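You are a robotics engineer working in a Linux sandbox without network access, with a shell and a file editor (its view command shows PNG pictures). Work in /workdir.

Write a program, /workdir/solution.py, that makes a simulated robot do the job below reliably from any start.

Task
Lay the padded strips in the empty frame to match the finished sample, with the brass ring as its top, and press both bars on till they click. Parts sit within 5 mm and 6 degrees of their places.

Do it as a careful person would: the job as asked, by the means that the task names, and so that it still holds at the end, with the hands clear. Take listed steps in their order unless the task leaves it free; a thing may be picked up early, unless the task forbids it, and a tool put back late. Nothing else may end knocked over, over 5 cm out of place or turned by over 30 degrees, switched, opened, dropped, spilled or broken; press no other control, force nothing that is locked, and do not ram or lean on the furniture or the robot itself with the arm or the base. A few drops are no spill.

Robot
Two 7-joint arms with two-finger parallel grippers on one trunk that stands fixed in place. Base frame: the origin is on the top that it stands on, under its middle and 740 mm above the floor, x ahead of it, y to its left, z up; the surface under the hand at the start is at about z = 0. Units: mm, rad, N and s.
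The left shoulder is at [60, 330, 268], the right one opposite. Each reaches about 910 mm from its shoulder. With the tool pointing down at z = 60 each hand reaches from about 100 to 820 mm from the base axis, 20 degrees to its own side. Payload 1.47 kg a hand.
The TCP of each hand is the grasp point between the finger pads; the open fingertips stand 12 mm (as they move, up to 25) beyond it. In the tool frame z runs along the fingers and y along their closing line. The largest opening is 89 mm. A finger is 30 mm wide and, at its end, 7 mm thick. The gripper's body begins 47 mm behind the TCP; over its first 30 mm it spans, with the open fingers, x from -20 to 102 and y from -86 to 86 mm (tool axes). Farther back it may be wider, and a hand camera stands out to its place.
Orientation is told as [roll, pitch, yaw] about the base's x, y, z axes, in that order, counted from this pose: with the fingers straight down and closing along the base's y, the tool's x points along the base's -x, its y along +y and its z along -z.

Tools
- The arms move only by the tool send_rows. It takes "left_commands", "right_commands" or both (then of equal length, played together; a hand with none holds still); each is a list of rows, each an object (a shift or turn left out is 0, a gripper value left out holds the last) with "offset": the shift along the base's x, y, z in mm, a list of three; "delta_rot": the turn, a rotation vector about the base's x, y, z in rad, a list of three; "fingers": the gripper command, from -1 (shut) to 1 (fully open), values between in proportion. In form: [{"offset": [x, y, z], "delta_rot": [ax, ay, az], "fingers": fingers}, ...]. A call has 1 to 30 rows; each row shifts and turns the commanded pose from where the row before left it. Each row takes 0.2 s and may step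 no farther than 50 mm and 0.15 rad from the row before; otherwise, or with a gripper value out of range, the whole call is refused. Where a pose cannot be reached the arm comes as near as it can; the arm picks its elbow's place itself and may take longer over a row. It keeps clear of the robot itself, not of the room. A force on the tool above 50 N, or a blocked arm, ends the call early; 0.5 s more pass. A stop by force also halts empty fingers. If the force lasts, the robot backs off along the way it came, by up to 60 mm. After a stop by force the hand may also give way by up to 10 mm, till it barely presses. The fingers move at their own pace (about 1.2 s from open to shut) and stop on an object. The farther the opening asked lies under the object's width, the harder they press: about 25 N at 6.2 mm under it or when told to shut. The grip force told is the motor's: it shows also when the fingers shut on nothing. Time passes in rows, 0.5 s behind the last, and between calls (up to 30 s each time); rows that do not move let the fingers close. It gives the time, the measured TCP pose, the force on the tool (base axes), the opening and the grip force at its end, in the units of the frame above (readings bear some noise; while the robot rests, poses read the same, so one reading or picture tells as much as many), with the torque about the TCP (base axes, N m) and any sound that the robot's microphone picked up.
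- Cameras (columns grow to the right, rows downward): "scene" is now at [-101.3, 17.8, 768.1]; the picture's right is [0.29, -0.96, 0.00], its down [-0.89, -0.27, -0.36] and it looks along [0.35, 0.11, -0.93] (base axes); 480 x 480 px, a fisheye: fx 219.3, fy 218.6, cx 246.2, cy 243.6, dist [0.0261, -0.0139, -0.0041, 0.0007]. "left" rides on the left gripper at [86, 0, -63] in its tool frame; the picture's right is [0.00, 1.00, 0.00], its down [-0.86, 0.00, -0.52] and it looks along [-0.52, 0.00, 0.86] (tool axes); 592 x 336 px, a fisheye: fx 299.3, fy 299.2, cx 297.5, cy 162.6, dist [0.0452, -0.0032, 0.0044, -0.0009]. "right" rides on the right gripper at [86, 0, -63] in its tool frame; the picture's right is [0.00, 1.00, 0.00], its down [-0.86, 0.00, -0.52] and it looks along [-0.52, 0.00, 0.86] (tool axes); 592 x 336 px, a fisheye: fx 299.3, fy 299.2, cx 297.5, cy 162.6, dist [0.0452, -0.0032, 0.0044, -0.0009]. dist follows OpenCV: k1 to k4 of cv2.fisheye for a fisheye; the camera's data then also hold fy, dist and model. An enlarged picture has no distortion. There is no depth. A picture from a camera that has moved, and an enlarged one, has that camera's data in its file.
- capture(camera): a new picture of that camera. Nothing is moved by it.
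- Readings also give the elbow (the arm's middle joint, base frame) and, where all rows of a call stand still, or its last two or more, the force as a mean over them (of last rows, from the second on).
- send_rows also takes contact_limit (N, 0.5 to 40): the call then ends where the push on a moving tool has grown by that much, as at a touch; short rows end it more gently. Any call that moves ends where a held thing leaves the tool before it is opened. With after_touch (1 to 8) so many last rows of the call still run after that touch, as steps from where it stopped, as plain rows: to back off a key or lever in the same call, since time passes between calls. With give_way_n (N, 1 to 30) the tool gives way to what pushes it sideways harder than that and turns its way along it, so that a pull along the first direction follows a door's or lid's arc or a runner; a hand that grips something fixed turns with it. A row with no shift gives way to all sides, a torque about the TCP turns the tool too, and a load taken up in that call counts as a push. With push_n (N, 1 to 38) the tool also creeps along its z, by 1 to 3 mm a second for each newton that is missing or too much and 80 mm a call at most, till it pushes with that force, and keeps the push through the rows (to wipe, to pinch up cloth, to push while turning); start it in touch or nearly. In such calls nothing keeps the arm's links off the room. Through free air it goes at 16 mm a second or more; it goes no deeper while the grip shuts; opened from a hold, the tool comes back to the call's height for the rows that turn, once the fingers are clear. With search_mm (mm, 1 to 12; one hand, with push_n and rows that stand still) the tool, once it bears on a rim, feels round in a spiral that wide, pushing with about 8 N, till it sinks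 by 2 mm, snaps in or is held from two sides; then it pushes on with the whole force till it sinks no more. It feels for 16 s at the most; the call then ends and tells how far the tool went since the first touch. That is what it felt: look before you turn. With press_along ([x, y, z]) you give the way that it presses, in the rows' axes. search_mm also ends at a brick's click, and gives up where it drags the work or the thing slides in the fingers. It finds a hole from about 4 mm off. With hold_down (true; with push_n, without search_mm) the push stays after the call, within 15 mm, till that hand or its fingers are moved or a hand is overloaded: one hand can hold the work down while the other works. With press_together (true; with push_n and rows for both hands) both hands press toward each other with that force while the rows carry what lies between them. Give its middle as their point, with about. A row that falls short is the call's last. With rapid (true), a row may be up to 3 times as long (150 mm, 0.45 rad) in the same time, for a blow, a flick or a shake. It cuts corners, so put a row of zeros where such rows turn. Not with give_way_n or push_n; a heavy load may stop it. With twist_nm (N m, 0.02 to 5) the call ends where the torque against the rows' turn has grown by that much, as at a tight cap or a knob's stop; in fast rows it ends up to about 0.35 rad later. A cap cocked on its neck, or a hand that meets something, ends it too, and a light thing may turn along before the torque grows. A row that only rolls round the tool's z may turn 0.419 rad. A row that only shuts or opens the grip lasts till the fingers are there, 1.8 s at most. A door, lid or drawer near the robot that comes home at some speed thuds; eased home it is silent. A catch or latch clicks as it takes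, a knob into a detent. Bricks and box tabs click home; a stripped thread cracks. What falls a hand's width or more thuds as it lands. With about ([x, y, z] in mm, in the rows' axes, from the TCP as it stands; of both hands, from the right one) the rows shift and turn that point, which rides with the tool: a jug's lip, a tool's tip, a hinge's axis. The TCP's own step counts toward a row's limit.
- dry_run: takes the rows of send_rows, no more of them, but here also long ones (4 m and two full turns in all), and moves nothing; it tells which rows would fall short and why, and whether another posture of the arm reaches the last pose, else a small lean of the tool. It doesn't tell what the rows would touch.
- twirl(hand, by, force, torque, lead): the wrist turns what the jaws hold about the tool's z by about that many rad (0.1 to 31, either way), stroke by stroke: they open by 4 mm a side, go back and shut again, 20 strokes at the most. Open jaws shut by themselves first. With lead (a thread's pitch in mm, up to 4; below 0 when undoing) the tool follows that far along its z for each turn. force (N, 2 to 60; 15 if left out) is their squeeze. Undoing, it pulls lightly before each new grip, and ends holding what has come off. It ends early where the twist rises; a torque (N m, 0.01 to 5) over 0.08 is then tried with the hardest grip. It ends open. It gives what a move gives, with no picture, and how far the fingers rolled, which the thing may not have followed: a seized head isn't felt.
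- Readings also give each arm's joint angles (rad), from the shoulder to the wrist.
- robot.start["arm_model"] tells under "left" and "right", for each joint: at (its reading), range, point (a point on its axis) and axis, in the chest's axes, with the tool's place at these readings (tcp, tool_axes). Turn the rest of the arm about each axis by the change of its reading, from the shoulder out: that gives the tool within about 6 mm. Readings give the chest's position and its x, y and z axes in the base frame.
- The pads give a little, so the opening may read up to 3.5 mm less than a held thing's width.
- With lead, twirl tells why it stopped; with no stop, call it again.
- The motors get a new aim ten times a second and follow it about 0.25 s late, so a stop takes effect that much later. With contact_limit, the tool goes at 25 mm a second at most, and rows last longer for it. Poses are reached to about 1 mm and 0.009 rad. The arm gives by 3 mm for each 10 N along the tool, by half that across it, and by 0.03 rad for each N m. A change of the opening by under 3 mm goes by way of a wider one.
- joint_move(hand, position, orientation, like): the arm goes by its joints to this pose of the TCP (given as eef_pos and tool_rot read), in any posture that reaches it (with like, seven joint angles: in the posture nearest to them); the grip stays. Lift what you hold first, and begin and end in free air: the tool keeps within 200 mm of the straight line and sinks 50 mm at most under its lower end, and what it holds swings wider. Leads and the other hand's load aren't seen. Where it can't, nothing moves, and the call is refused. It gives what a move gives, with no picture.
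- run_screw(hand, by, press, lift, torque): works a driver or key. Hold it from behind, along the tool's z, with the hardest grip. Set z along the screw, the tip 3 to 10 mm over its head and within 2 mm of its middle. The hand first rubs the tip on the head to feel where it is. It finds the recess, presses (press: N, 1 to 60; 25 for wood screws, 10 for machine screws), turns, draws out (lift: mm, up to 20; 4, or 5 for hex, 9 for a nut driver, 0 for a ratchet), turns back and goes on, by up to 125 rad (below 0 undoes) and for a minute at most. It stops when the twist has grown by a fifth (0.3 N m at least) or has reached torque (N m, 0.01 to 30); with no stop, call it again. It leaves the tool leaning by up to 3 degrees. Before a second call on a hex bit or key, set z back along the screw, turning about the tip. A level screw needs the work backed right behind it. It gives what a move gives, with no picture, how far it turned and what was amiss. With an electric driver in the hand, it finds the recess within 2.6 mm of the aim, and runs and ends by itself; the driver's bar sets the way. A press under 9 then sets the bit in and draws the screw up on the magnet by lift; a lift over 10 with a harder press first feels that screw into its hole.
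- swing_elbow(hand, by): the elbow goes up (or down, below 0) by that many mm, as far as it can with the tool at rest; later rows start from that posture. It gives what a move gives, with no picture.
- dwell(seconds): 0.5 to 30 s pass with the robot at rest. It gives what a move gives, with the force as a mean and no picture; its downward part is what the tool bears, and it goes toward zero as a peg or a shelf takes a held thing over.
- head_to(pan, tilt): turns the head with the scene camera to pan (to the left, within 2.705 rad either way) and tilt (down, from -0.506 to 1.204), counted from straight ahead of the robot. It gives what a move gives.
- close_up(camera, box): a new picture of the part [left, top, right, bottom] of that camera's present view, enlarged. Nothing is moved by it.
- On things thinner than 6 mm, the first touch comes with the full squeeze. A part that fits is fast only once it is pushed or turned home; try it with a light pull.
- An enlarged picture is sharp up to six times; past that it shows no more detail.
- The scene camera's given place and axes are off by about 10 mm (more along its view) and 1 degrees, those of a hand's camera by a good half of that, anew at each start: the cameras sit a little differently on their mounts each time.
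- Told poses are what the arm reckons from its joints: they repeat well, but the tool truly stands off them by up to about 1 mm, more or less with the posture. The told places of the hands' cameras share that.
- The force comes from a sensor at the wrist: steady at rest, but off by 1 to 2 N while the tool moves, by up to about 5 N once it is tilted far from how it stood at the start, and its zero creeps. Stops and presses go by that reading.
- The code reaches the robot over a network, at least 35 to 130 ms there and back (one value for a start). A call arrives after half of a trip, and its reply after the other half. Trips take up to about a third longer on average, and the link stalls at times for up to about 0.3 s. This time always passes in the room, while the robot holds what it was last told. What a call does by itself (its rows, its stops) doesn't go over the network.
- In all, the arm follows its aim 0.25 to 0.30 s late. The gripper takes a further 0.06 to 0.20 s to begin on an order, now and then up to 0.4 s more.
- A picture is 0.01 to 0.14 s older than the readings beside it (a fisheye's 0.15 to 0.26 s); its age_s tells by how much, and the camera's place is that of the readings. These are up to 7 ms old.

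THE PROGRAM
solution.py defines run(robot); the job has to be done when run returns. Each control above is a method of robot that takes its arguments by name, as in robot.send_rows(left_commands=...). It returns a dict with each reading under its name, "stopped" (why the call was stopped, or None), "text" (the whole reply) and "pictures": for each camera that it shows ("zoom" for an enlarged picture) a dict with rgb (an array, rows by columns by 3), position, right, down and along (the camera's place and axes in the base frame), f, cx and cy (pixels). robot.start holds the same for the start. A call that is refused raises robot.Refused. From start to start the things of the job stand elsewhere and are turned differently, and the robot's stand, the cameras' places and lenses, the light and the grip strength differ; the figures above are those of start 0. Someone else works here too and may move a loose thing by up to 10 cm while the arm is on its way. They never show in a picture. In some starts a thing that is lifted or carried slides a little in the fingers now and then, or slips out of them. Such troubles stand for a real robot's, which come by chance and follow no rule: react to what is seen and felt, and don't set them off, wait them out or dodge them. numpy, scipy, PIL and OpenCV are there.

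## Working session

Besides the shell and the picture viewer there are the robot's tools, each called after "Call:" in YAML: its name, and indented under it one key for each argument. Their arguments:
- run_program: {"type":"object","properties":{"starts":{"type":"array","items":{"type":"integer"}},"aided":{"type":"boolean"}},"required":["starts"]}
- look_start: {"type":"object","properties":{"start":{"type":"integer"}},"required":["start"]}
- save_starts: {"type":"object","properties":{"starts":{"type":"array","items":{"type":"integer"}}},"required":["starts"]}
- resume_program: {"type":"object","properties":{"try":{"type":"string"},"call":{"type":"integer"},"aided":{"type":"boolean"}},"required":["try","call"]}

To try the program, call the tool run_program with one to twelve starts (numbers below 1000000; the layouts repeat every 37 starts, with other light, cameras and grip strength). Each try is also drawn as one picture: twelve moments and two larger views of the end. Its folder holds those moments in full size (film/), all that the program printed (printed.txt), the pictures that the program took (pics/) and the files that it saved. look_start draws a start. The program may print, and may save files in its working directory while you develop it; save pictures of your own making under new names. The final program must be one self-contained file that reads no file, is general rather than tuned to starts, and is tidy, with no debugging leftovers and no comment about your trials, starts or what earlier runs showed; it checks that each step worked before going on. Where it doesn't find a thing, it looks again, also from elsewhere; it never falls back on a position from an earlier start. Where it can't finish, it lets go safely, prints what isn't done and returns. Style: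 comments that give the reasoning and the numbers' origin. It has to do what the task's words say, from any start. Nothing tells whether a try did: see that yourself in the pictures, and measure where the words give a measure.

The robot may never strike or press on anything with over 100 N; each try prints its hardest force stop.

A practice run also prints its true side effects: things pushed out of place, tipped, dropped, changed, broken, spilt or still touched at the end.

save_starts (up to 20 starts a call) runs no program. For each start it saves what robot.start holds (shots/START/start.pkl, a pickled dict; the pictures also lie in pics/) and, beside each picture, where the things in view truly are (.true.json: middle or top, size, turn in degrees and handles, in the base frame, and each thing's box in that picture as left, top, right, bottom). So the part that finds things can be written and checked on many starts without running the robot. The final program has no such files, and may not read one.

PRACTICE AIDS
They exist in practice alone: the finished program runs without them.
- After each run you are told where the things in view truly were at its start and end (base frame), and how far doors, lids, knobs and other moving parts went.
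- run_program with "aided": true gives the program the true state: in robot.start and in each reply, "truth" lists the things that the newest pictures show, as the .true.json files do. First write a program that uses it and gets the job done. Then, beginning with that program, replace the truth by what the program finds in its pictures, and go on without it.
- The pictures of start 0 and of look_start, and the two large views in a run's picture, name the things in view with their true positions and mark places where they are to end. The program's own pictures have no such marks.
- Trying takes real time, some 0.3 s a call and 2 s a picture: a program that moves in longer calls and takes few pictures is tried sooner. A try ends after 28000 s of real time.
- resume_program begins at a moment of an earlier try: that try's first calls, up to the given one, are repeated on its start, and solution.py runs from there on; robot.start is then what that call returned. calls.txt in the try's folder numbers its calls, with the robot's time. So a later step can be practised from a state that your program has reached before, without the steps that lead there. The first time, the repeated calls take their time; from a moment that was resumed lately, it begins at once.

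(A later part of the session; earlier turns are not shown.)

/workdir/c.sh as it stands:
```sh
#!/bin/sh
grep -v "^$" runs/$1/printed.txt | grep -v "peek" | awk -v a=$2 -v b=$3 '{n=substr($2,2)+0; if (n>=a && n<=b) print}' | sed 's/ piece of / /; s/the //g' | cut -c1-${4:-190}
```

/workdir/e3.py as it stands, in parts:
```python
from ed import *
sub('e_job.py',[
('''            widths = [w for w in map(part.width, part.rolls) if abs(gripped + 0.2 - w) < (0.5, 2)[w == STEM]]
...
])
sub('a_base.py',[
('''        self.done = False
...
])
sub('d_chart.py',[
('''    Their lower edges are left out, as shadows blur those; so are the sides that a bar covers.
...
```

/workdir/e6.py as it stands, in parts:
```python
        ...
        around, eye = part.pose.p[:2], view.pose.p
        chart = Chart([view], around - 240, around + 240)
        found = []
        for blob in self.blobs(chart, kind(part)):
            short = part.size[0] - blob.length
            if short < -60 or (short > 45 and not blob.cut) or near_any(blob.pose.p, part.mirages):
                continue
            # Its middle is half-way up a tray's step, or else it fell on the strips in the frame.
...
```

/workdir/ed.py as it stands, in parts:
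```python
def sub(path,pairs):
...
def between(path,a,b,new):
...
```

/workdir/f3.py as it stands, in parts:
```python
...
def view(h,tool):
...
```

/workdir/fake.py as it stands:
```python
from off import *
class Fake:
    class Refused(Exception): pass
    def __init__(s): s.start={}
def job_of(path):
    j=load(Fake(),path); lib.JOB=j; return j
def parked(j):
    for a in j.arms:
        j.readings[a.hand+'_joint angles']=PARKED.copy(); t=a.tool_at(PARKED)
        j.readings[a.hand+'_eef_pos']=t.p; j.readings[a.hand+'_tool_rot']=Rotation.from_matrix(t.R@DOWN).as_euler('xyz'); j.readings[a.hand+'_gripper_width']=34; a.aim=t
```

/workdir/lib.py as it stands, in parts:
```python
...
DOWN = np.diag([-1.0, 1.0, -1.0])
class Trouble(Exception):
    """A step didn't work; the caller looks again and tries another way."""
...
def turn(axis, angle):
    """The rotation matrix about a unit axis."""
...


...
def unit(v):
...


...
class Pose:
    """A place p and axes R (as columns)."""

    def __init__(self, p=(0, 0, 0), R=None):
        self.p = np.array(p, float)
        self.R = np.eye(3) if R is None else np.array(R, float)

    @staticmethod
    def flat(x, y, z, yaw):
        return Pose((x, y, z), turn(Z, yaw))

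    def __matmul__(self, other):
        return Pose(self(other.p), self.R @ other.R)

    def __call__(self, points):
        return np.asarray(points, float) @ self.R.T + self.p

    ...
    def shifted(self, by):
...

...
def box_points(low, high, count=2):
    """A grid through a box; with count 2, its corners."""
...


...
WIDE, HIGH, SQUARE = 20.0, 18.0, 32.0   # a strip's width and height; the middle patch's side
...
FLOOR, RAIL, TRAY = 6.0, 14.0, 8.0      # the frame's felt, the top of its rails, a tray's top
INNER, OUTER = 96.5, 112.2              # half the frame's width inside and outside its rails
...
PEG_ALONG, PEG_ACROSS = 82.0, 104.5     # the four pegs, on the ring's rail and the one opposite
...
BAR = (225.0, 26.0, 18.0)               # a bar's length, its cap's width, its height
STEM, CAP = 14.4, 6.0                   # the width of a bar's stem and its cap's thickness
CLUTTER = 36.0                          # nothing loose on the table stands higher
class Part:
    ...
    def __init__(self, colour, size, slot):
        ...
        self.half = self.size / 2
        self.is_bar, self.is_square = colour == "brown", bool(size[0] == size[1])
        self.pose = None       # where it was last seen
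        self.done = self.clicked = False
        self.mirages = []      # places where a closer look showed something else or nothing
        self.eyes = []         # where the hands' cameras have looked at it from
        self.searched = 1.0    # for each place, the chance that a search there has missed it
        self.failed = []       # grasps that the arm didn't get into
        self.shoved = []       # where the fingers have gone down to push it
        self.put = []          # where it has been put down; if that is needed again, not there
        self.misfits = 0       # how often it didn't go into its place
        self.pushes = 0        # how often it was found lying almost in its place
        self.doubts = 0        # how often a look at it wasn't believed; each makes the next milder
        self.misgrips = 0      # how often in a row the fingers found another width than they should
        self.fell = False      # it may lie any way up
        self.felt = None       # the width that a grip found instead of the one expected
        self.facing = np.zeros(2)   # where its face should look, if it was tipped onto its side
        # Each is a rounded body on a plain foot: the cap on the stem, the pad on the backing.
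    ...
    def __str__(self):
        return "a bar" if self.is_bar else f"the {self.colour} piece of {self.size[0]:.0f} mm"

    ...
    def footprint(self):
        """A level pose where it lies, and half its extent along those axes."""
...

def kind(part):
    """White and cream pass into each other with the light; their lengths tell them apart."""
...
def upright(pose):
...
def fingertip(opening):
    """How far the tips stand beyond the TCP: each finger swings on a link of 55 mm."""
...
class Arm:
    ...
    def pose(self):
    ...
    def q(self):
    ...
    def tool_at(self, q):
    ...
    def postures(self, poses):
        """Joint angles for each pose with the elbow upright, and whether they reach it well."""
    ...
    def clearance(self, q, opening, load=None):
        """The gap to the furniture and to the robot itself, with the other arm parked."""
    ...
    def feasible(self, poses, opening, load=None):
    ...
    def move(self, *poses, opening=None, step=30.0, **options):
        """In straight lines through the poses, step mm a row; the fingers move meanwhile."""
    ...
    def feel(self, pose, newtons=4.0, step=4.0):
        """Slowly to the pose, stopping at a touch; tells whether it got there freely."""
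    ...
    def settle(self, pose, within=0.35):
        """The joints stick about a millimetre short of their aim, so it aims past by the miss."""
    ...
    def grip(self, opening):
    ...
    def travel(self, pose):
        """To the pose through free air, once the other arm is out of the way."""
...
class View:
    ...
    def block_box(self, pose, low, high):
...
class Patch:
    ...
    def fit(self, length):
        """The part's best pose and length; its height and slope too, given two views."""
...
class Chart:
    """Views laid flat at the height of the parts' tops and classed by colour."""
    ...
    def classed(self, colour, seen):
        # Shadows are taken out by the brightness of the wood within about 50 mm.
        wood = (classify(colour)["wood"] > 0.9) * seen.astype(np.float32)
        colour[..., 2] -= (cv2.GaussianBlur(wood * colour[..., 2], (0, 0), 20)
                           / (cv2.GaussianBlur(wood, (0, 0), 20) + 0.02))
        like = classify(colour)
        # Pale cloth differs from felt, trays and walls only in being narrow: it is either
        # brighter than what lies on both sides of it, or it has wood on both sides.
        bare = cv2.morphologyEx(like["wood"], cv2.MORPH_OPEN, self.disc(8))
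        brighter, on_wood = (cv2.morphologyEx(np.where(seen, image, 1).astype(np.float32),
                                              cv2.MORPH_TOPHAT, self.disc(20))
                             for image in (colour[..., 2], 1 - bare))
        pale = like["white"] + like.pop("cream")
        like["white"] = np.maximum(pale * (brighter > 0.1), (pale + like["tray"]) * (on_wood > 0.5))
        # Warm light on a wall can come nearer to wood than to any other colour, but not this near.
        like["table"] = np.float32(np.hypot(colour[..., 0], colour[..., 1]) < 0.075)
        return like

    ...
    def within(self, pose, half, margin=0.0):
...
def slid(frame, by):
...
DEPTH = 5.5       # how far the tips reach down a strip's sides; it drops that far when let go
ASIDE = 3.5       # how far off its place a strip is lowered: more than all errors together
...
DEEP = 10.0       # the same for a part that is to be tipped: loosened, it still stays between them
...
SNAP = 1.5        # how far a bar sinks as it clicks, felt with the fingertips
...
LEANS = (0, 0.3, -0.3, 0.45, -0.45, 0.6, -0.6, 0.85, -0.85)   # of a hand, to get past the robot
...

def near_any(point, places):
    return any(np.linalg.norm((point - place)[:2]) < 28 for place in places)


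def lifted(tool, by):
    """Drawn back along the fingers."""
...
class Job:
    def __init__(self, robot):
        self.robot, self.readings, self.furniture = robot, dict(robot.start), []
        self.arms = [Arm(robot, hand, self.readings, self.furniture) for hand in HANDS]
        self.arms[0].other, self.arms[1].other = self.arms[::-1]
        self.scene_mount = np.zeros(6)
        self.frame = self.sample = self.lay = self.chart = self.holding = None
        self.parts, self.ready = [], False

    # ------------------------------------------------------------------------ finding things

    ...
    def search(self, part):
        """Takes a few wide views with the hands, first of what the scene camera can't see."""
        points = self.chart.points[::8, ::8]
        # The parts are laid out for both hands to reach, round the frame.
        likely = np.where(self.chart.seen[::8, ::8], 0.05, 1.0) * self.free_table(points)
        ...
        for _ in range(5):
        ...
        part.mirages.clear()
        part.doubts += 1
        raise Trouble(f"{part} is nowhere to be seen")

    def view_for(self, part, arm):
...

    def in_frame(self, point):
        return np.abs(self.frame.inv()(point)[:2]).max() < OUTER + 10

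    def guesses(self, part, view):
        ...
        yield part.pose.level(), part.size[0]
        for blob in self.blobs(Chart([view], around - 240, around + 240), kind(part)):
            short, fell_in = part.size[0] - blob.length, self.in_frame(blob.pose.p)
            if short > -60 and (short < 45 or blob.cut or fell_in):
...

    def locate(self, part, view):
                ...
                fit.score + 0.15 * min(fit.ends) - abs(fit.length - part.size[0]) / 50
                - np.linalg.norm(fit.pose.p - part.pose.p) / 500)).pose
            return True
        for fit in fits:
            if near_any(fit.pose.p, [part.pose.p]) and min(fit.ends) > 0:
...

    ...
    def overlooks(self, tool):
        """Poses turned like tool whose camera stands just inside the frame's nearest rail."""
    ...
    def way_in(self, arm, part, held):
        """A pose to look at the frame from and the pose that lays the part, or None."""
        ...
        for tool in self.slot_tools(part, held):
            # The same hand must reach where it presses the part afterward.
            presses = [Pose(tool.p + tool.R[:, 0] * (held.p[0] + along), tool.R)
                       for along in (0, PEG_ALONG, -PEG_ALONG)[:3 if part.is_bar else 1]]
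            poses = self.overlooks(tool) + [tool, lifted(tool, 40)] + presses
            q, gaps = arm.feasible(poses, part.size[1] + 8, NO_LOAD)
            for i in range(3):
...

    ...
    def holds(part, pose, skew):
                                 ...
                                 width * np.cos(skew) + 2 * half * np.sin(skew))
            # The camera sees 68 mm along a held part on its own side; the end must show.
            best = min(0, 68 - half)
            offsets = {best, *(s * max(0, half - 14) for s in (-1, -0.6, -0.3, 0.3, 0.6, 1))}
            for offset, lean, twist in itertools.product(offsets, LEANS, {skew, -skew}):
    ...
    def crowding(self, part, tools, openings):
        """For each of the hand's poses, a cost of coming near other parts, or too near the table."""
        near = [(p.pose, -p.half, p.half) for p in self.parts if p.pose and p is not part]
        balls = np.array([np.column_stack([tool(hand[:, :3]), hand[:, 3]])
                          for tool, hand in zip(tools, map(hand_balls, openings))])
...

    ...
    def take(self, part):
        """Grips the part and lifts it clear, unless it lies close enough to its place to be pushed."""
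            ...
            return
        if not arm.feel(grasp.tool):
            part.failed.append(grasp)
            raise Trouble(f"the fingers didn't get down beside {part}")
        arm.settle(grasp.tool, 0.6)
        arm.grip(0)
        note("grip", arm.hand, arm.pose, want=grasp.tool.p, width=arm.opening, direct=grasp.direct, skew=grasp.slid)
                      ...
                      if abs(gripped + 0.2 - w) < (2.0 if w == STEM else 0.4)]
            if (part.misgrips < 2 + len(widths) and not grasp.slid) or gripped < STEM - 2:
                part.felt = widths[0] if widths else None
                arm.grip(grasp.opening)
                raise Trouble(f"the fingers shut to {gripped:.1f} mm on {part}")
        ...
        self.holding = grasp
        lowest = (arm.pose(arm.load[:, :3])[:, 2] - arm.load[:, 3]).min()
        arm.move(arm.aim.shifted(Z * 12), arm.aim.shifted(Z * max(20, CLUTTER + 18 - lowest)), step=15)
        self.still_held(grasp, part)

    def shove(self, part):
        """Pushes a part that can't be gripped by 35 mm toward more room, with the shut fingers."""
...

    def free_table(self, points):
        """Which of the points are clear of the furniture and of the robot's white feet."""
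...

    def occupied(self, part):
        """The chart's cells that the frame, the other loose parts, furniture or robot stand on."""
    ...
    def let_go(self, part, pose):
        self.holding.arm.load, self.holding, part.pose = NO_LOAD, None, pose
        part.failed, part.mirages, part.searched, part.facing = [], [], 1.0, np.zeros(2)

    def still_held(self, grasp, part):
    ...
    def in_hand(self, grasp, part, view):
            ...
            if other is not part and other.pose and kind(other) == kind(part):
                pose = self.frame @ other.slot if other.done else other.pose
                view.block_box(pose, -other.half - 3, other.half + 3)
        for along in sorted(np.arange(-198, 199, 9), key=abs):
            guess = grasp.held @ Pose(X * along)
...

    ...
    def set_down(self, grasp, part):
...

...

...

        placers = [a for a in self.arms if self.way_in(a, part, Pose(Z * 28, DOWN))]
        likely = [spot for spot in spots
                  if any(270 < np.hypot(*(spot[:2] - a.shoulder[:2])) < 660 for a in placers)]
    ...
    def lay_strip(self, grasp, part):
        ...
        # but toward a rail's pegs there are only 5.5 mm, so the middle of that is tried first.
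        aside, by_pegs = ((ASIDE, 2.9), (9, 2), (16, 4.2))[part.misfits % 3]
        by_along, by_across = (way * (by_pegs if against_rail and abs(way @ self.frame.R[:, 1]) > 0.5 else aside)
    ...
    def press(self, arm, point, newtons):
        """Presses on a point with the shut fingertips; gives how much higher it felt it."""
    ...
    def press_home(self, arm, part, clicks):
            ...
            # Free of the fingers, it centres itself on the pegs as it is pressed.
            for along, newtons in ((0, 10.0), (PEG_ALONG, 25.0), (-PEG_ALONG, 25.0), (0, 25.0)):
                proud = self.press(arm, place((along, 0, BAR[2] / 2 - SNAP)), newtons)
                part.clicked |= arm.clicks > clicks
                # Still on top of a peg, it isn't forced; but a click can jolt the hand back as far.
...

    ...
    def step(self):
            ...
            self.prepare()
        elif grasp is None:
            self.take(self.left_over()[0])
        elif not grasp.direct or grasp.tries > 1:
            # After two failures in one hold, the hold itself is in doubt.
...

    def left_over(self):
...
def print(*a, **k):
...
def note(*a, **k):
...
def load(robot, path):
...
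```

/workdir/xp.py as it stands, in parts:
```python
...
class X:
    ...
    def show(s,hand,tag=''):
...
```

```bash
cd /workdir; ./c.sh 036_start82 255 330 210 | grep -v " look "; echo; ./c.sh 036_start82 380 500 210 | grep -v "    way \| look "; ./c.sh 036_start82 560 580 210 | grep -v "    way \| look "
```

```text
 353 #255 locate cream 72 mm ('<403.6 -333.1 13.0|0.000 0.000 0.354>', '71.40', '0.83', np.int64(1)) ('<403.6 -333.1 13.0|0.000 0.000 0.354>', '71.40', '0.83', np.int64(1))
 359 #259    way <404.4 -334.9 9.0|-0.000 0.001 0.350> belief=1.00 odds=1.00 o=0.62
 359 #259    way <404.2 -334.1 10.0|1.571 0.000 0.352> belief=0.50 odds=1.07 o=0.86
 359 #259    way <404.7 -335.5 10.0|-1.570 0.000 0.352> belief=0.50 odds=1.00 o=0.86
 359 #259 fit cream 72 mm <404.2 -334.1 10.0|1.571 0.000 0.352> q=0.81 L=71.87 o=0.86 e=[1 1] truth=None
 363 #262    way <404.4 -334.2 9.0|0.000 0.000 0.355> belief=1.00 odds=1.00 o=0.61
 363 #262    way <404.3 -333.8 10.0|1.571 0.000 0.349> belief=0.50 odds=1.03 o=0.80
 363 #262    way <404.8 -335.2 10.0|-1.570 0.000 0.349> belief=0.50 odds=0.05 o=0.80
 363 #262 fit cream 72 mm <404.4 -334.2 9.0|0.000 0.000 0.355> q=0.76 L=71.91 o=0.61 e=[1 1] truth=None
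 374 #268 grip right <404.4 -333.9 37.9|0.000 0.003 0.356> want=[404.4 -334.2 37.4] width=18.00 direct=True skew=False
 375 #269 TROUBLE fingers shut to 18.0 mm on cream 72 mm
 380 #273 locate cream 72 mm ('<404.1 -332.0 9.0|0.000 0.000 0.347>', '74.14', '0.76', np.int64(1)) ('<402.9 -334.7 13.0|0.000 0.000 0.342>', '72.30', '0.76', np.int64(1))
 383 #276    way <405.1 -333.3 9.0|0.001 -0.001 0.372> belief=0.03 odds=1.00 o=0.61
 383 #276    way <404.6 -333.4 10.0|1.572 0.001 0.367> belief=0.50 odds=1.00 o=0.69
 383 #276    way <405.1 -334.8 10.0|-1.570 0.001 0.367> belief=0.50 odds=0.15 o=0.69
 383 #276 fit cream 72 mm <404.6 -333.4 10.0|1.572 0.001 0.367> q=0.76 L=72.69 o=0.69 e=[1 1] truth=None
 389 #279    way <404.8 -333.7 9.0|0.000 -0.001 0.380> belief=0.03 odds=1.00 o=0.68
 389 #279    way <404.5 -333.3 10.0|1.572 0.000 0.368> belief=0.50 odds=0.90 o=0.72
 389 #279    way <405.1 -334.7 10.0|-1.570 0.000 0.368> belief=0.50 odds=0.15 o=0.72
 389 #279 fit cream 72 mm <404.5 -333.3 10.0|1.572 0.000 0.368> q=0.79 L=72.17 o=0.72 e=[1 1] truth=None
 397 #283 grip right <404.1 -332.9 34.5|-0.000 0.007 -2.779> want=[404.5 -333.3 34.9] width=18.00 direct=False skew=False
 399 #284 set down [590 -300 3.5] <584.3 -286.3 31.3|0.650 -0.000 -2.749> way=1.00
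 409 #287 down <584.4 -286.4 31.7|0.647 -0.002 -2.752> want=[584.3 -286.3 31.3] force=[-1.6 -0.2 -0.1]
 416 #293 locate cream 72 mm ('<584.7 -288.9 9.0|0.000 0.000 0.390>', '72.49', '0.69', np.int64(1)) ('<357.7 -330.5 13.0|0.000 0.000 -3.138>', '142.51', '0.48', np.int64(1)) ('<585.7 -291.1 13.0|0.000 0.000 0.3
 422 #297    way <585.1 -290.4 9.0|0.000 0.000 0.385> belief=1.00 odds=1.00 o=0.84
 422 #297    way <584.4 -289.0 10.0|1.569 -0.001 0.397> belief=0.75 odds=1.00 o=0.60
 422 #297    way <584.9 -290.3 10.0|-1.572 -0.001 0.400> belief=0.75 odds=0.05 o=0.61
 422 #297    way <584.8 -290.4 9.0|-0.001 -0.001 -2.758> belief=0.75 odds=0.01 o=0.75
 422 #297 fit cream 72 mm <585.1 -290.4 9.0|0.000 0.000 0.385> q=0.79 L=70.49 o=0.84 e=[1 1] truth=None
 428 #300 grip right <585.0 -290.0 38.1|0.002 -0.003 -2.754> want=[585.1 -290.4 37.4] width=19.40 direct=True skew=False
 437 #308 in hand <-0.0 0.0 29.1|0.000 0.000 3.142> <-0.7 -0.2 29.1|-0.000 0.006 3.140> sure=0.54
 441 #311 in hand <-0.0 0.0 29.1|0.000 0.000 3.142> <-1.0 -0.1 28.9|-0.000 0.010 3.139> sure=0.92
 441 #311 frame <352.0 136.1 0.0|0.000 0.000 -1.553>
 441 #311 lay <353.6 90.1 43.9|0.000 0.010 -3.127> rise=6.18 tight=False aside=3.50
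 450 #317 end <353.4 89.2 49.9|-0.001 0.009 -3.126> want=[353.2 89.7 50.1] force=[-1 1.9 -0.4] turn=[-0.001 -0.001 -0.001]
 456 #321 press 3.00 high=0.00 force=[-0.3 0.2 0.4]
 457 #322 saved 5 real=654.70
 460 #325 locate yellow 52 mm ('<482.4 4.2 13.0|0.000 0.000 3.102>', '51.00', '0.71', np.int64(1)) ('<482.4 4.2 13.0|0.000 0.000 3.102>', '51.04', '0.71', np.int64(1))
 466 #329    way <481.9 4.9 9.0|-0.000 -0.000 3.104> belief=1.00 odds=1.00 o=0.55
 466 #329    way <482.1 4.4 10.0|1.571 -0.000 3.109> belief=0.50 odds=10.00 o=0.87
 466 #329    way <482.2 5.9 10.0|-1.570 -0.000 3.110> belief=0.50 odds=1.00 o=0.82
 466 #329 fit yellow 52 mm <482.1 4.4 10.0|1.571 -0.000 3.109> q=0.75 L=51.72 o=0.87 e=[1 1] truth=None

 548 #381 locate yellow 32 mm ('<281.5 265.9 13.0|0.000 0.000 3.005>', '30.38', '0.76', np.int64(1)) ('<281.5 265.9 13.0|0.000 0.000 3.004>', '30.39', '0.76', np.int64(1))
 553 #385 fit yellow 32 mm <281.6 266.2 10.0|-1.570 0.000 2.985> q=0.78 L=32.05 o=0.76 e=[1 1] truth=None
 556 #388 fit yellow 32 mm <281.4 266.5 10.0|-1.571 0.000 2.994> q=0.81 L=32.17 o=0.72 e=[1 1] truth=None
 563 #390 TROUBLE fingers didn't get down beside yellow 32 mm
 570 #394 locate yellow 32 mm ('<280.4 264.7 10.0|0.000 0.000 2.982>', '32.23', '0.74', np.int64(1)) ('<281.8 265.9 13.0|0.000 0.000 -0.157>', '31.42', '0.71', np.int64(1))
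 575 #398 fit yellow 32 mm <281.0 266.8 10.0|-1.571 -0.000 2.977> q=0.73 L=32.90 o=0.76 e=[1 1] truth=None
 579 #401 fit yellow 32 mm <281.3 266.9 10.0|-1.571 -0.000 2.982> q=0.79 L=32.23 o=0.75 e=[1 1] truth=None
 587 #405 TROUBLE right arm fell short: None
 594 #409 locate yellow 32 mm ('<279.4 266.0 10.0|0.000 0.000 -0.191>', '32.97', '0.89', np.int64(1)) ('<115.1 444.9 13.0|0.000 0.000 1.243>', '48.99', '0.60', np.int64(1)) ('<280.7 264.4 13.0|0.000 0.000 -0.18
 598 #412 fit yellow 32 mm <279.9 266.9 9.0|0.000 0.000 -0.182> q=0.83 L=34.14 o=0.60 e=[1 1] truth=None
 605 #416 grip right <279.4 266.9 37.7|-0.001 0.000 2.962> want=[279.9 266.9 37.4] width=18.40 direct=True skew=False
 606 #417 TROUBLE fingers shut to 18.4 mm on yellow 32 mm
 612 #421 locate yellow 32 mm ('<282.6 263.6 9.0|0.000 0.000 -0.207>', '32.38', '0.82', np.int64(1)) ('<282.2 266.3 13.0|0.000 0.000 2.945>', '31.56', '0.80', np.int64(1))
 617 #425 fit yellow 32 mm <281.7 266.6 10.0|1.570 0.000 -0.186> q=0.78 L=32.78 o=0.78 e=[1 1] truth=None
 621 #428 fit yellow 32 mm <281.4 266.8 10.0|1.570 -0.000 -0.187> q=0.82 L=32.60 o=0.72 e=[1 1] truth=None
 629 #431 TROUBLE fingers didn't get down beside yellow 32 mm
 636 #435 locate yellow 32 mm ('<280.5 264.6 10.0|0.000 0.000 -0.145>', '32.00', '0.79', np.int64(1)) ('<281.8 265.6 13.0|0.000 0.000 2.980>', '31.84', '0.77', np.int64(1))
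 640 #439 fit yellow 32 mm <281.5 266.5 10.0|1.571 0.000 -0.183> q=0.76 L=32.96 o=0.80 e=[1 1] truth=None
 644 #442 fit yellow 32 mm <281.3 266.5 10.0|1.571 0.000 -0.183> q=0.81 L=32.40 o=0.76 e=[1 1] truth=None
 652 #445 TROUBLE fingers didn't get down beside yellow 32 mm
 658 #449 locate yellow 32 mm ('<281.3 267.8 10.0|0.000 0.000 -0.115>', '33.45', '0.91', np.int64(1)) ('<280.0 265.8 13.0|0.000 0.000 3.012>', '34.10', '0.91', np.int64(1))
 664 #453 fit yellow 32 mm <281.2 266.5 11.8|1.580 -0.142 -0.169> q=0.84 L=33.57 o=0.78 e=[1 1] truth=None
 669 #456 fit yellow 32 mm <281.4 266.5 10.0|1.571 -0.000 -0.172> q=0.82 L=32.62 o=0.71 e=[1 1] truth=None
 669 #456 shove right <315.9 260.5 34.2|0.000 0.000 -0.172> way=[-38.4 6.7 0] cost=-27.11
 685 #465 locate yellow 32 mm ('<247.5 267.0 10.0|0.000 0.000 -0.122>', '32.38', '0.78', np.int64(1)) ('<246.2 268.6 13.0|0.000 0.000 3.062>', '31.70', '0.76', np.int64(1))
 690 #470 fit yellow 32 mm <247.1 268.6 10.0|1.571 -0.000 -0.105> q=0.78 L=33.75 o=0.85 e=[1 1] truth=None
 694 #473 fit yellow 32 mm <246.7 268.9 10.0|1.571 -0.000 -0.097> q=0.81 L=32.46 o=0.74 e=[1 1] truth=None
 700 #475 TROUBLE fingers didn't get down beside yellow 32 mm
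 706 #479 locate yellow 32 mm ('<246.2 269.1 10.0|0.000 0.000 -0.034>', '32.79', '0.88', np.int64(1)) ('<244.4 267.6 13.0|0.000 0.000 3.087>', '31.90', '0.89', np.int64(1))
 715 #484 fit yellow 32 mm <246.1 269.9 9.0|-0.000 -0.000 3.082> q=0.84 L=33.24 o=0.71 e=[1 1] truth=None
 722 #488 grip right <246.7 269.8 37.3|0.002 -0.002 3.084> want=[246.1 269.9 37.4] width=18.00 direct=True skew=False
 724 #489 TROUBLE fingers shut to 18.0 mm on yellow 32 mm
 730 #493 locate yellow 32 mm ('<246.2 269.2 9.0|0.000 0.000 -0.053>', '32.04', '0.91', np.int64(1)) ('<247.0 267.2 13.0|0.000 0.000 -0.054>', '31.29', '0.90', np.int64(1))
 735 #497 fit yellow 32 mm <246.8 269.6 10.0|1.571 0.000 -0.044> q=0.84 L=32.51 o=0.75 e=[1 1] truth=None
 738 #500 fit yellow 32 mm <246.7 269.7 10.0|1.571 0.000 -0.052> q=0.83 L=32.51 o=0.79 e=[1 1] truth=None
 836 #563 fit red 32 mm <152.4 328.1 9.0|-0.000 -0.000 -2.488> q=0.92 L=32.00 o=0.83 e=[-1 1] truth=None
 841 #566 fit red 32 mm <153.1 328.2 9.0|0.000 -0.000 2.227> q=0.90 L=32.00 o=0.77 e=[1 1] truth=None
 850 #570 grip left <167.1 334.3 32.4|0.002 -0.601 -2.785> want=[167.6 334.2 32.6] width=36.00 direct=False skew=True
 850 #571     send_rows ["left hand out of reach, approached as far as arm can: row 1 (row 1: arm would meet robot's body; short by 11.0 mm and 0.0 rad)"]
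 851 #571 TROUBLE left arm fell short: None
 852 #573     send_rows ["left hand out of reach, approached as far as arm can: row 1 (row 1: arm would meet robot's body; short by 13.0 mm and 0.0 rad)"]
 852 #573 set down [410 360 4.7] <410.0 375.3 32.4|0.000 -0.600 -1.571> way=0
 852 #574     joint_move ['stopped (left hand): held thing left tool; commanded pose is now measured one']
 855 #574 TROUBLE left arm was stopped: stopped (left hand): held thing left tool; commanded pose is now measured one
```

```bash
cd /workdir; for r in runs/028* runs/03[0-6]*; do grep -B3 "met something" $r/printed.txt | grep -v "^--\|in hand\| frame <" | sed "s/^/${r#runs/} /; s/ piece of / /; s/the //g" | cut -c1-170; done | head -90
```

```text
028_start48  216 #170 set down <110.0 150.0 9.0|0.000 0.000 -1.178> <120.4 124.8 32.9|0.000 -0.600 1.963> way=0
028_start48  220 #172 TROUBLE left arm fell short: None
028_start48  223 #174 set down <680.0 510.0 9.0|0.000 0.000 1.963> <669.6 535.2 32.9|0.000 -0.600 -1.178> way=0
028_start48  230 #178 TROUBLE pink 112 mm met something above table
028_start53  349 #252 lay <387.3 28.4 44.1|-0.000 0.003 0.002> rise=1.20 tight=False aside=3.50
028_start53  354 #254 lower <391.3 32.0 51.0|0.000 0.001 0.007> met=6.93 force=[0 0.3 0.3]
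028_start53  354 #254 TROUBLE white 152 mm met something 6.9 mm too high
028_start53  363 #262 lay <387.7 28.2 44.1|-0.000 0.005 0.002> rise=1.20 tight=False aside=8.75
028_start53  367 #264 lower <396.4 37.0 59.5|-0.002 0.004 0.004> met=15.43 force=[-0.2 0 0.5]
028_start53  367 #264 TROUBLE white 152 mm met something 15.4 mm too high
028_start53  514 #364 lay <403.5 27.4 44.2|-0.000 -0.001 -3.120> rise=1.20 tight=False aside=15.75
028_start53  518 #366 lower <419.0 43.9 68.6|0.002 -0.002 -3.123> met=24.44 force=[-0.2 -0.2 0]
028_start53  518 #366 TROUBLE white 152 mm met something 24.4 mm too high
028_start54  874 #631 lay <357.4 -104.6 43.7|0.000 0.005 -3.140> rise=6.73 tight=False aside=3.50
028_start54  878 #633 lower <361.0 -100.7 61.5|0.000 0.002 -3.140> met=17.82 force=[0.6 -0.3 0.4]
028_start54  878 #633 TROUBLE blue 132 mm met something 17.8 mm too high
028_start54  884 #638 lay <357.4 -104.3 43.9|0.001 0.008 3.139> rise=6.56 tight=False aside=8.75
028_start54  888 #640 lower <366.5 -95.7 61.2|-0.002 0.004 -3.140> met=17.30 force=[0.6 -0.2 0.6]
028_start54  888 #640 TROUBLE blue 132 mm met something 17.3 mm too high
028_start54  940 #679 lay <340.2 -104.6 44.9|0.000 0.007 -3.142> rise=5.51 tight=False aside=15.75
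028_start54  944 #681 lower <355.2 -88.5 63.1|-0.002 0.005 -3.138> met=18.17 force=[0.6 0.1 1]
028_start54  944 #681 TROUBLE blue 132 mm met something 18.2 mm too high
028_start54  952 #689 lay <340.5 -104.5 45.2|0.001 0.012 3.141> rise=5.30 tight=False aside=3.50
028_start54  957 #691 lower <343.5 -100.1 62.9|0.003 0.007 -3.141> met=17.68 force=[0.1 -0.2 0.8]
028_start54  957 #691 TROUBLE blue 132 mm met something 17.7 mm too high
028_start60  898 #659 lay <368.2 329.5 44.4|-0.000 -0.001 3.072> rise=6.22 tight=True aside=3.50
028_start60  901 #661 lower <372.2 332.7 58.0|0.000 -0.005 3.074> met=5.56 force=[0.1 0.5 0.4]
028_start60  901 #661 TROUBLE teal 172 mm met something 5.6 mm too high
030_start45  279 #202 lay <350.6 68.3 44.2|0.000 0.009 0.010> rise=6.57 tight=False aside=3.50
030_start45  282 #204 lower <355.1 71.7 61.3|0.002 0.007 0.009> met=17.10 force=[-0.2 0 -0.3]
030_start45  282 #204 TROUBLE pink 112 mm met something 17.1 mm too high
030_start45 1123 #784 lay <438.4 85.9 45.8|0.000 0.008 1.581> rise=4.95 tight=True aside=3.50
030_start45 1126 #786 lower <442.5 89.5 61.1|0.002 0.008 1.580> met=7.31 force=[-0.4 0 -0.5]
030_start45 1126 #786 TROUBLE teal 192 mm met something 7.3 mm too high
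030_start45 1132 #791 lay <438.4 85.7 45.6|0.001 0.006 1.583> rise=5.10 tight=True aside=8.75
030_start45 1135 #793 lower <443.2 94.5 62.7|0.000 0.000 1.581> met=9.07 force=[-0.4 0.1 -0.2]
030_start45 1135 #793 TROUBLE teal 192 mm met something 9.1 mm too high
030_start48  279 #214 set down <620.0 510.0 9.0|0.000 0.000 -1.963> <606.1 476.6 34.8|0.000 -0.450 1.178> way=0
030_start48  283 #216 TROUBLE left arm fell short: None
030_start48  287 #218 set down <680.0 480.0 9.0|0.000 0.000 -1.963> <666.1 446.6 34.8|0.000 -0.450 1.178> way=0
030_start48  291 #221 TROUBLE pink 112 mm met something above table
030_start48  294 #223 set down <620.0 630.0 9.0|0.000 0.000 -1.571> <620.0 593.8 34.8|0.000 -0.450 1.571> way=0
030_start48  298 #226 TROUBLE pink 112 mm met something above table
030_start60  851 #591 TROUBLE there is no room to put cream 72 mm down
030_start60  852 #592 set down <560.0 -240.0 13.3|1.000 0.000 -2.749> <565.7 -214.8 26.8|1.083 -0.310 3.012> way=1
030_start60  852 #593 refused <259.8 -125.7 1099.0|0.250 -0.975 -2.641> <517.7 32.5 360.0|0.000 0.000 -2.478> q=[6.9 -1.2 0.7 6.4 0.6 4.8 -1.9] to=[6.7 4.3 0 10.9 0 16.2 
030_start60  864 #597 TROUBLE cream 72 mm met something above table
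030_start60  869 #599 set down <650.0 -180.0 13.3|1.000 0.000 -1.963> <636.2 -158.2 26.8|1.083 -0.310 -2.486> way=1
030_start60  875 #602 TROUBLE cream 72 mm met something above table
035_start61  913 #628 lay <446.4 176.7 43.6|0.000 0.002 -1.528> rise=6.46 tight=True aside=3.50
035_start61  916 #630 lower <449.0 180.2 57.0|0.000 -0.002 -1.527> met=5.40 force=[0 -0.2 0.7]
035_start61  916 #630 TROUBLE teal 192 mm met something 5.4 mm too high
035_start61  922 #635 lay <446.4 176.9 43.7|-0.000 -0.001 -1.527> rise=6.35 tight=True aside=9
035_start61  926 #637 lower <448.1 185.7 57.1|0.000 -0.002 -1.527> met=5.40 force=[-0.1 -0.3 0.4]
035_start61  926 #637 TROUBLE teal 192 mm met something 5.4 mm too high
035_start73  853 #596 lay <369.6 282.5 43.8|-0.001 0.001 -3.131> rise=5.69 tight=False aside=3.50
035_start73  857 #598 lower <365.7 279.1 57.9|-0.004 0.000 -3.130> met=14.13 force=[0.8 -0.1 1]
035_start73  857 #598 TROUBLE yellow 32 mm met something 14.1 mm too high
035_start73  866 #606 lay <370.0 282.9 43.7|-0.001 0.002 -3.131> rise=5.81 tight=False aside=9
035_start73  870 #608 lower <361.1 274.5 61.1|-0.004 0.002 -3.131> met=17.43 force=[0.2 0.4 2.5]
035_start73  870 #608 TROUBLE yellow 32 mm met something 17.4 mm too high
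036_start56 1111 #756 lay <376.8 -229.3 44.3|0.000 0.002 1.562> rise=6.27 tight=True aside=3.50
036_start56 1114 #758 lower <379.5 -225.5 58.6|0.000 0.000 1.569> met=6.31 force=[0.5 0.4 0.5]
036_start56 1114 #758 TROUBLE teal 192 mm met something 6.3 mm too high
036_start56 1120 #763 lay <377.0 -229.0 44.6|0.001 0.004 1.563> rise=6.04 tight=True aside=9
036_start56 1124 #765 lower <379.3 -220.1 58.4|0.000 -0.002 1.561> met=5.83 force=[0.5 0.3 0.4]
036_start56 1124 #765 TROUBLE teal 192 mm met something 5.8 mm too high
036_start73  568 #371 lay <305.1 219.8 43.3|-0.000 0.006 1.562> rise=6.41 tight=False aside=3.50
036_start73  572 #373 lower <308.9 223.1 57.4|0.000 0.004 1.559> met=14.08 force=[0.5 0.5 0.5]
036_start73  572 #373 TROUBLE cream 92 mm met something 14.1 mm too high
```

```bash
cd /workdir; cat > j6.py <<'E'
from fake import *
j=job_of('runs/036_start73/p15.pkl'); parked(j)
a=j.arms[1]
for dy in (-20,0,9,16,30):
  for z in (44,70,104):
    t=Pose.flat(437.5+2,278.6+dy,z,-1.58)@Pose(R=DOWN); q,r=a.postures([t]); print(dy,z,q.round(2),r,np.linalg.norm(a.tool_at(q[0]).p-t.p).round(1),a.clearance(q,34).round(), np.linalg.norm(t.p+Z*200-a.shoulder).round())
print(a.points.round(), a.tcp.p)
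E
OMP_NUM_THREADS=1 python3 j6.py; grep -A14 "^889\b\|^ *889[ :.]" runs/036_start73/calls.txt | cut -c1-400 | head -5; grep -h "stretched" runs/0[23]*/printed.txt | cut -c1-200 | head -20
```

```text
-20 44 [[ 1.    1.06  0.    0.95  0.    1.13 -0.56]] [ True] 0.0 [49.] 701.0
-20 70 [[ 1.    1.03  0.    0.93  0.    1.18 -0.56]] [ True] 0.0 [63.] 700.0
-20 104 [[ 1.    1.    0.    0.89  0.    1.26 -0.56]] [ True] 0.0 [77.] 701.0
0 44 [[ 1.01  1.2   0.    0.7   0.    1.25 -0.55]] [ True] 0.0 [48.] 718.0
0 70 [[ 1.01  1.17  0.    0.67  0.    1.3  -0.55]] [ True] 0.0 [62.] 717.0
0 104 [[ 1.01  1.17  0.    0.57  0.    1.4  -0.55]] [False] 0.0 [76.] 718.0
9 44 [[ 1.02  1.36  0.    0.4   0.    1.38 -0.54]] [False] 0.2 [48.] 725.0
9 70 [[ 1.02  1.32  0.    0.4   0.    1.42 -0.54]] [False] 1.1 [62.] 725.0
9 104 [[ 1.02  1.21  0.    0.5   0.    1.42 -0.54]] [False] 4.9 [78.] 726.0
16 44 [[ 1.02  1.29  0.    0.53  0.    1.32 -0.54]] [False] 6.5 [51.] 731.0
16 70 [[ 1.02  1.38  0.    0.29  0.    1.47 -0.54]] [False] 7.8 [65.] 731.0
16 104 [[ 1.02  1.3   0.    0.35  0.    1.49 -0.54]] [False] 10.6 [80.] 732.0
30 44 [[ 1.03  1.44  0.    0.25  0.    1.45 -0.53]] [False] 18.8 [56.] 743.0
30 70 [[ 1.03  1.42  0.    0.21  0.    1.5  -0.53]] [False] 20.9 [69.] 743.0
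30 104 [[ 1.03  1.38  0.    0.2   0.    1.55 -0.53]] [False] 24.3 [85.] 744.0
[[  60. -330.  268.]
 [  60. -330.  268.]
 [  60. -330.  561.]
 [ 113. -330.  561.]
 [  35. -330.  904.]
 [  35. -330.  904.]
 [ -41. -330. 1001.]] [ -40.81654568 -329.87024653 1150.47537794]
889 1337.7 s send_rows
890 1338.8 s dwell
891 1340.6 s joint_move
892 1341.7 s dwell
893 1341.8 s capture
 818 #610     send_rows ['left hand out of reach, approached as far as the arm can: row 3 (row 3: the arm is stretched; short by 16.0 mm and 0.0 rad)']
 831 #622     send_rows ['left hand out of reach, approached as far as the arm can: row 3 (row 3: the arm is stretched; short by 21.0 mm and 0.0 rad)']
 843 #634     send_rows ['left hand out of reach, approached as far as the arm can: row 3 (row 3: the arm is stretched; short by 12.0 mm and 0.035 rad)']
 855 #646     send_rows ['left hand out of reach, approached as far as the arm can: row 3 (row 3: the arm is stretched; short by 13.0 mm and 0.017 rad)']
 868 #658     send_rows ['left hand out of reach, approached as far as the arm can: row 3 (row 3: the arm is stretched; short by 13.0 mm and 0.017 rad)']
 880 #670     send_rows ['left hand out of reach, approached as far as the arm can: row 3 (row 3: the arm is stretched; short by 11.0 mm and 0.035 rad)']
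 893 #682     send_rows ['left hand out of reach, approached as far as the arm can: row 3 (row 3: the arm is stretched; short by 12.0 mm and 0.035 rad)']
 906 #694     send_rows ['left hand out of reach, approached as far as the arm can: row 3 (row 3: the arm is stretched; short by 13.0 mm and 0.017 rad)']
 918 #706     send_rows ['left hand out of reach, approached as far as the arm can: row 3 (row 3: the arm is stretched; short by 12.0 mm and 0.017 rad)']
 930 #718     send_rows ['left hand out of reach, approached as far as the arm can: row 3 (row 3: the arm is stretched; short by 12.0 mm and 0.035 rad)']
 943 #730     send_rows ['left hand out of reach, approached as far as the arm can: row 3 (row 3: the arm is stretched; short by 12.0 mm and 0.035 rad)']
 955 #742     send_rows ['left hand out of reach, approached as far as the arm can: row 3 (row 3: the arm is stretched; short by 19.0 mm and 0.0 rad)']
 969 #754     send_rows ['left hand out of reach, approached as far as the arm can: row 3 (row 3: the arm is stretched; short by 13.0 mm and 0.017 rad)']
 981 #766     send_rows ['left hand out of reach, approached as far as the arm can: row 3 (row 3: the arm is stretched; short by 13.0 mm and 0.017 rad)']
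 994 #778     send_rows ['left hand out of reach, approached as far as the arm can: row 3 (row 3: the arm is stretched; short by 12.0 mm and 0.035 rad)']
1006 #790     send_rows ['left hand out of reach, approached as far as the arm can: row 3 (row 3: the arm is stretched; short by 12.0 mm and 0.017 rad)']
1019 #802     send_rows ['left hand out of reach, approached as far as the arm can: row 3 (row 3: the arm is stretched; short by 13.0 mm and 0.035 rad)']
1032 #814     send_rows ['left hand out of reach, approached as far as the arm can: row 3 (row 3: the arm is stretched; short by 20.0 mm and 0.0 rad)']
1044 #826     send_rows ['left hand out of reach, approached as far as the arm can: row 3 (row 3: the arm is stretched; short by 13.0 mm and 0.017 rad)']
1056 #838     send_rows ['left hand out of reach, approached as far as the arm can: row 3 (row 3: the arm is stretched; short by 12.0 mm and 0.035 rad)']
```

```bash
cd /workdir; rm -rf src_v5; cp -r src src_v5; cat ed.py; cat > /tmp/e.py <<'E'
from ed import *
sub('a_base.py',[
("""        self.shoved = []       # where the fingers have gone down to push it
""","""        self.doubted = []      # places where the views of it disagreed, or the fingers found nothing
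"""),
])
sub('d_chart.py',[
("""        # Warm light on a wall""","""        # Between a rail and a strip the felt is narrow too, but it stands out far less.
        like["bright"] = pale * (brighter > 0.3)
        # Warm light on a wall"""),
])
sub('e_job.py',[
("""        self.parts, self.ready = [], False
""","""        self.parts, self.ready = [], False
        self.pushed_from = []   # where the fingers have gone down to push something
"""),
("""        for blob in self.blobs(Chart([view], around - 240, around + 240), kind(part)):
""","""        chart = Chart([view], around - 240, around + 240)
        blobs = self.blobs(chart, kind(part))
        if part.fell and kind(part) == "white":
            blobs += chart.blobs("bright", chart.within(self.frame, np.array([OUTER, OUTER])))
        for blob in blobs:
"""),
("""                - np.linalg.norm(fit.pose.p - part.pose.p) / 500)).pose
""","""                - np.linalg.norm(fit.pose.p - part.pose.p) / 500
                - 0.2 * near_any(fit.pose.p, part.doubted))).pose
"""),
("""                part.doubts += 1
                raise Trouble(f"the views of""","""                part.doubts += 1
                part.doubted.append(part.pose.p)
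                raise Trouble(f"the views of"""),
("""            # The same hand must reach where it presses the part afterward.
            presses = [Pose(tool.p + tool.R[:, 0] * (held.p[0] + along), tool.R)
                       for along in (0, PEG_ALONG, -PEG_ALONG)[:3 if part.is_bar else 1]]
            poses = self.overlooks(tool) + [tool, lifted(tool, 40)] + presses
""","""            # It starts above and beside its place, and the same hand presses it afterward.
            start = tool.shifted(Z * 60 + 10 * unit((tool.p - arm.shoulder) * (1, 1, 0)))
            poses = self.overlooks(tool) + [tool, start, tool.shifted(tool.R[:, 0] * held.p[0])]
"""),
("""    @staticmethod
    def holds(""","""    def placers(self, part):
        \"\"\"The arms that reach the part's place.\"\"\"
        held = Pose((best_offset(part.half[0]), 0, fingertip(WIDE) + HIGH / 2 - DEPTH), DOWN)
        return [arm for arm in self.arms if self.way_in(arm, part, held)]

    @staticmethod
    def holds("""),
("""            # The camera sees 68 mm along a held part on its own side; the end must show.
            best = min(0, 68 - half)
""","""            best = best_offset(half)
"""),
("""def near_any(""","""def best_offset(half):
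    \"\"\"Where along a part it is best held: the camera sees 68 mm of it, and the end must show.\"\"\"
    return min(0, 68 - half)


def near_any("""),
("""        \"\"\"For each of the hand's poses, a cost of coming near other parts, or too near the table.\"\"\"
        near = [(p.pose, -p.half, p.half) for p in self.parts if p.pose and p is not part]
""","""        \"\"\"For each of the hand's poses, a cost of coming near other parts, rails or the table.\"\"\"
        near = [(self.place_of(p), -p.half, p.half) for p in self.parts if p.pose and p is not part]
        near += [(slid(self.frame, (0, 0, k * np.pi / 2)), (-OUTER, INNER, 0), (OUTER, OUTER, RAIL))
                 for k in range(4)]
"""),
("""    def in_frame(self, point):""","""    def place_of(self, part):
        return self.frame @ part.slot if part.done else part.pose

    def in_frame(self, point):"""),
("""                pose = self.frame @ other.slot if other.done else other.pose
                view.block_box(pose, -other.half - 3, other.half + 3)
""","""                view.block_box(self.place_of(other), -other.half - 3, other.half + 3)
"""),
("""        if not arm.feel(grasp.tool):
            part.failed.append(grasp)
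            raise Trouble(f"the fingers didn't get down beside {part}")
        arm.settle(grasp.tool, 0.6)
""","""        if arm.feel(grasp.tool):
            arm.settle(grasp.tool, 0.6)
        elif not upright(part.pose) and arm.pose.p[2] - grasp.tool.p[2] < DEEP - DEPTH + 0.5:
            # That isn't deep enough to tip it, but it is to carry it to where there is more room.
            arm.move(lifted(arm.aim, 0.7))
            grasp.slid = True
        else:
            part.failed.append(grasp)
            raise Trouble(f"the fingers didn't get down beside {part}")
"""),
("""            if (part.misgrips < 2 + len(widths) and not grasp.slid) or gripped < STEM - 2:
                part.felt = widths[0] if widths else None
""","""            if gripped < 2:
                part.doubted.append(part.pose.p)
            if gripped < STEM - 2 or not (grasp.slid or part.failed or part.misgrips > len(widths) + 1):
                part.felt = widths[0] if widths else None
"""),
("""        lowest = (arm.pose(arm.load[:, :3])[:, 2] - arm.load[:, 3]).min()
        arm.move(arm.aim.shifted(Z * 12), arm.aim.shifted(Z * max(20, CLUTTER + 18 - lowest)), step=15)
""","""        # Back the way that the fingers came, which is known to be free, and then up.
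        back = lifted(arm.aim, 45)
        lowest = (back(arm.load[:, :3])[:, 2] - arm.load[:, 3]).min()
        arm.move(lifted(arm.aim, 12), back, back.shifted(Z * max(0, CLUTTER + 18 - lowest)), step=15)
"""),
("""        part.failed, part.mirages, part.searched, part.facing = [], [], 1.0, np.zeros(2)
""","""        part.failed, part.mirages, part.doubted = [], [], []
        part.searched, part.facing = 1.0, np.zeros(2)
"""),
("""        placers = [a for a in self.arms if self.way_in(a, part, Pose(Z * 28, DOWN))]
""","""        placers = self.placers(part)
"""),
("""((ASIDE, 2.9), (9, 2), (16, 4.2))""","""((ASIDE, 3.2), (9, 4.2), (16, 2))"""),
("""            for along, newtons in ((0, 10.0), (PEG_ALONG, 25.0), (-PEG_ALONG, 25.0), (0, 25.0)):
                proud = self.press(arm, place((along, 0, BAR[2] / 2 - SNAP)), newtons)
""","""            for side, newtons in ((0, 10.0), (1, 25.0), (-1, 25.0), (0, 25.0)):
                # Over a peg, or as near to it as the arm reaches.
                points = place([(side * along, 0, BAR[2] / 2 - SNAP) for along in (PEG_ALONG, 55, 30, 0)])
                gaps = arm.feasible([Pose(p + Z * fingertip(0), arm.aim.R) for p in points], 0)[1]
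                proud = self.press(arm, points[np.argmax([*(gaps[:-1] > 0), True])], newtons)
"""),
("""        elif grasp is None:
            self.take(self.left_over()[0])
""","""        elif grasp is None and not self.placers(self.left_over()[0]):
            self.shift_frame()
        elif grasp is None:
            self.take(self.left_over()[0])
"""),
])
between('e_job.py','    def shove(self, part):','    def free_table(','''    def push(self, part, level, pushes, newtons):
        """Makes the best of these pushes with the shut fingers; gives how far the thing went.

        Each is the point to push on and the way to go, both in level's axes, and a cost.
        """
        options = []
        for (point, way, cost), yaw, lean in itertools.product(pushes, np.arange(8) * np.pi / 4, LEANS):
            R = turn(Z, yaw) @ turn(Y, lean) @ DOWN
            # The shut fingertips measure 30 by 14 mm. They go down 4 mm behind the point.
            tips = box_points((-15, -7, fingertip(0)), (15, 7, fingertip(0))) @ R.T
            back = unit(way) * ((tips @ unit(way)).max() + 4)
            options.append((level @ Pose(point - back - Z * tips[:, 2].min(), R),
                            level.R @ (way + 4 * unit(way)), cost + 10 * abs(lean)))
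        starts, ways, costs = zip(*options)
        costs, ranked = costs + self.crowding(part, starts, [0] * len(starts)), []
        for arm in self.arms:
            poses = [*starts, *(s.shifted(Z * 45) for s in starts), *map(Pose.shifted, starts, ways)]
            gaps = arm.feasible(poses, 0)[1].reshape(3, -1).min(0)
            ranked += [(costs[i] - min(gaps[i], 10) + 20 * near_any(starts[i].p, self.pushed_from), i, arm)
                       for i in np.flatnonzero(gaps > 0)]
        if not ranked:
            raise Trouble(f"no hand can get at {part or 'the frame'}")
        _, i, arm = min(ranked, key=lambda r: r[0])
        start, way, went = lifted(starts[i], arm.tip_error), ways[i], 0
        note("push", arm.hand, start, way=way, cost=_)
        self.pushed_from.append(start.p)
        arm.grip(0)
        arm.travel(start.shifted(Z * 45))
        if arm.feel(start):
            arm.feel(start.shifted(way), newtons)
            went = max(0, (arm.pose.p - start.p) @ unit(way) - 4)
        arm.move(arm.aim.shifted(-4 * unit(way)), arm.aim.shifted(Z * 50 - 4 * unit(way)))
        arm.grip(32)
        return went * unit(way)

    def shove(self, part):
        """Pushes a part that can't be gripped by 35 mm toward more room."""
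        level, half = part.footprint()
        room, outline = self.room(~self.occupied(part)), box_points(-half * (1, 1, 0), half * (1, 1, 0), 5)
        spots = [(s * X, 0) for s in (1, -1)] + [(s * Y, at) for s in (1, -1) for at in (-0.7, 0, 0.7)]
        pushes = [((X * at - way) * half, 35 * way,
                   -np.minimum(self.chart.at(room, level(outline + 35 * way)), 25).mean())
                  for way, at in spots]
        part.failed.clear()
        part.doubts += 1
        # A strip slides at under 1 N; more means that it has met something.
        part.pose = part.pose.shifted(self.push(part, level, pushes, 3.0))

    def shift_frame(self):
        """Pushes the frame away from a shoulder where someone has moved it too near to work in."""
        trial, pushes = copy.copy(self), []
        # Not on the ring. The side that is toward the robot has no tray next to it.
        for way in (X, -X, Y):
            for far in range(10, 101, 10):
                trial.frame = self.frame @ Pose(way * far)
                if all(trial.placers(part) for part in self.left_over()):
                    outward = self.frame.R[0] @ way
                    pushes.append((-way * (OUTER + 5), way * (far + 15), far / 5 - 20 * outward))
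                    break
        if not pushes:
            raise Trouble("no hand reaches into the frame")
        # The frame slides at about 2 N.
        went = self.push(None, self.frame.shifted(Z * (TRAY + 1.5)), pushes, 7.0)
        self.frame = self.frame.shifted(went - 5 * unit(went + 1e-9) * went.any())

''')
E
PYTHONPATH=. python3 /tmp/e.py && ./build.sh r1.py && python3 tst.py lib.py; grep -n "def slid" -A6 src/*.py
```

```text
def sub(path,pairs):
    path='/workdir/src/'+path
    s=open(path).read()
    for a,b in pairs:
        assert s.count(a)==1,(path,a,s.count(a))
        s=s.replace(a,b)
    open(path,'w').write(s)
def between(path,a,b,new):
    path='/workdir/src/'+path
    s=open(path).read(); i=s.index(a); j=s.index(b,i+1) if b else len(s)
    open(path,'w').write(s[:i]+new+s[j:])
undefined set()
unused ['Spy', '__call__', '__getattr__', '__matmul__', '__str__', 'os', 'run']
unused attrs []
src/d_chart.py:165:def slid(frame, by):
src/d_chart.py-166-    return frame @ Pose.flat(by[0], by[1], 0, by[2])
src/d_chart.py-167-
src/d_chart.py-168-
src/d_chart.py-169-def fit_frame(view, guess, covered=()):
src/d_chart.py-170-    """The frame's pose from one view, or None unless rails that run both ways bear it out."""
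src/d_chart.py-171-    x = np.zeros(3)
```

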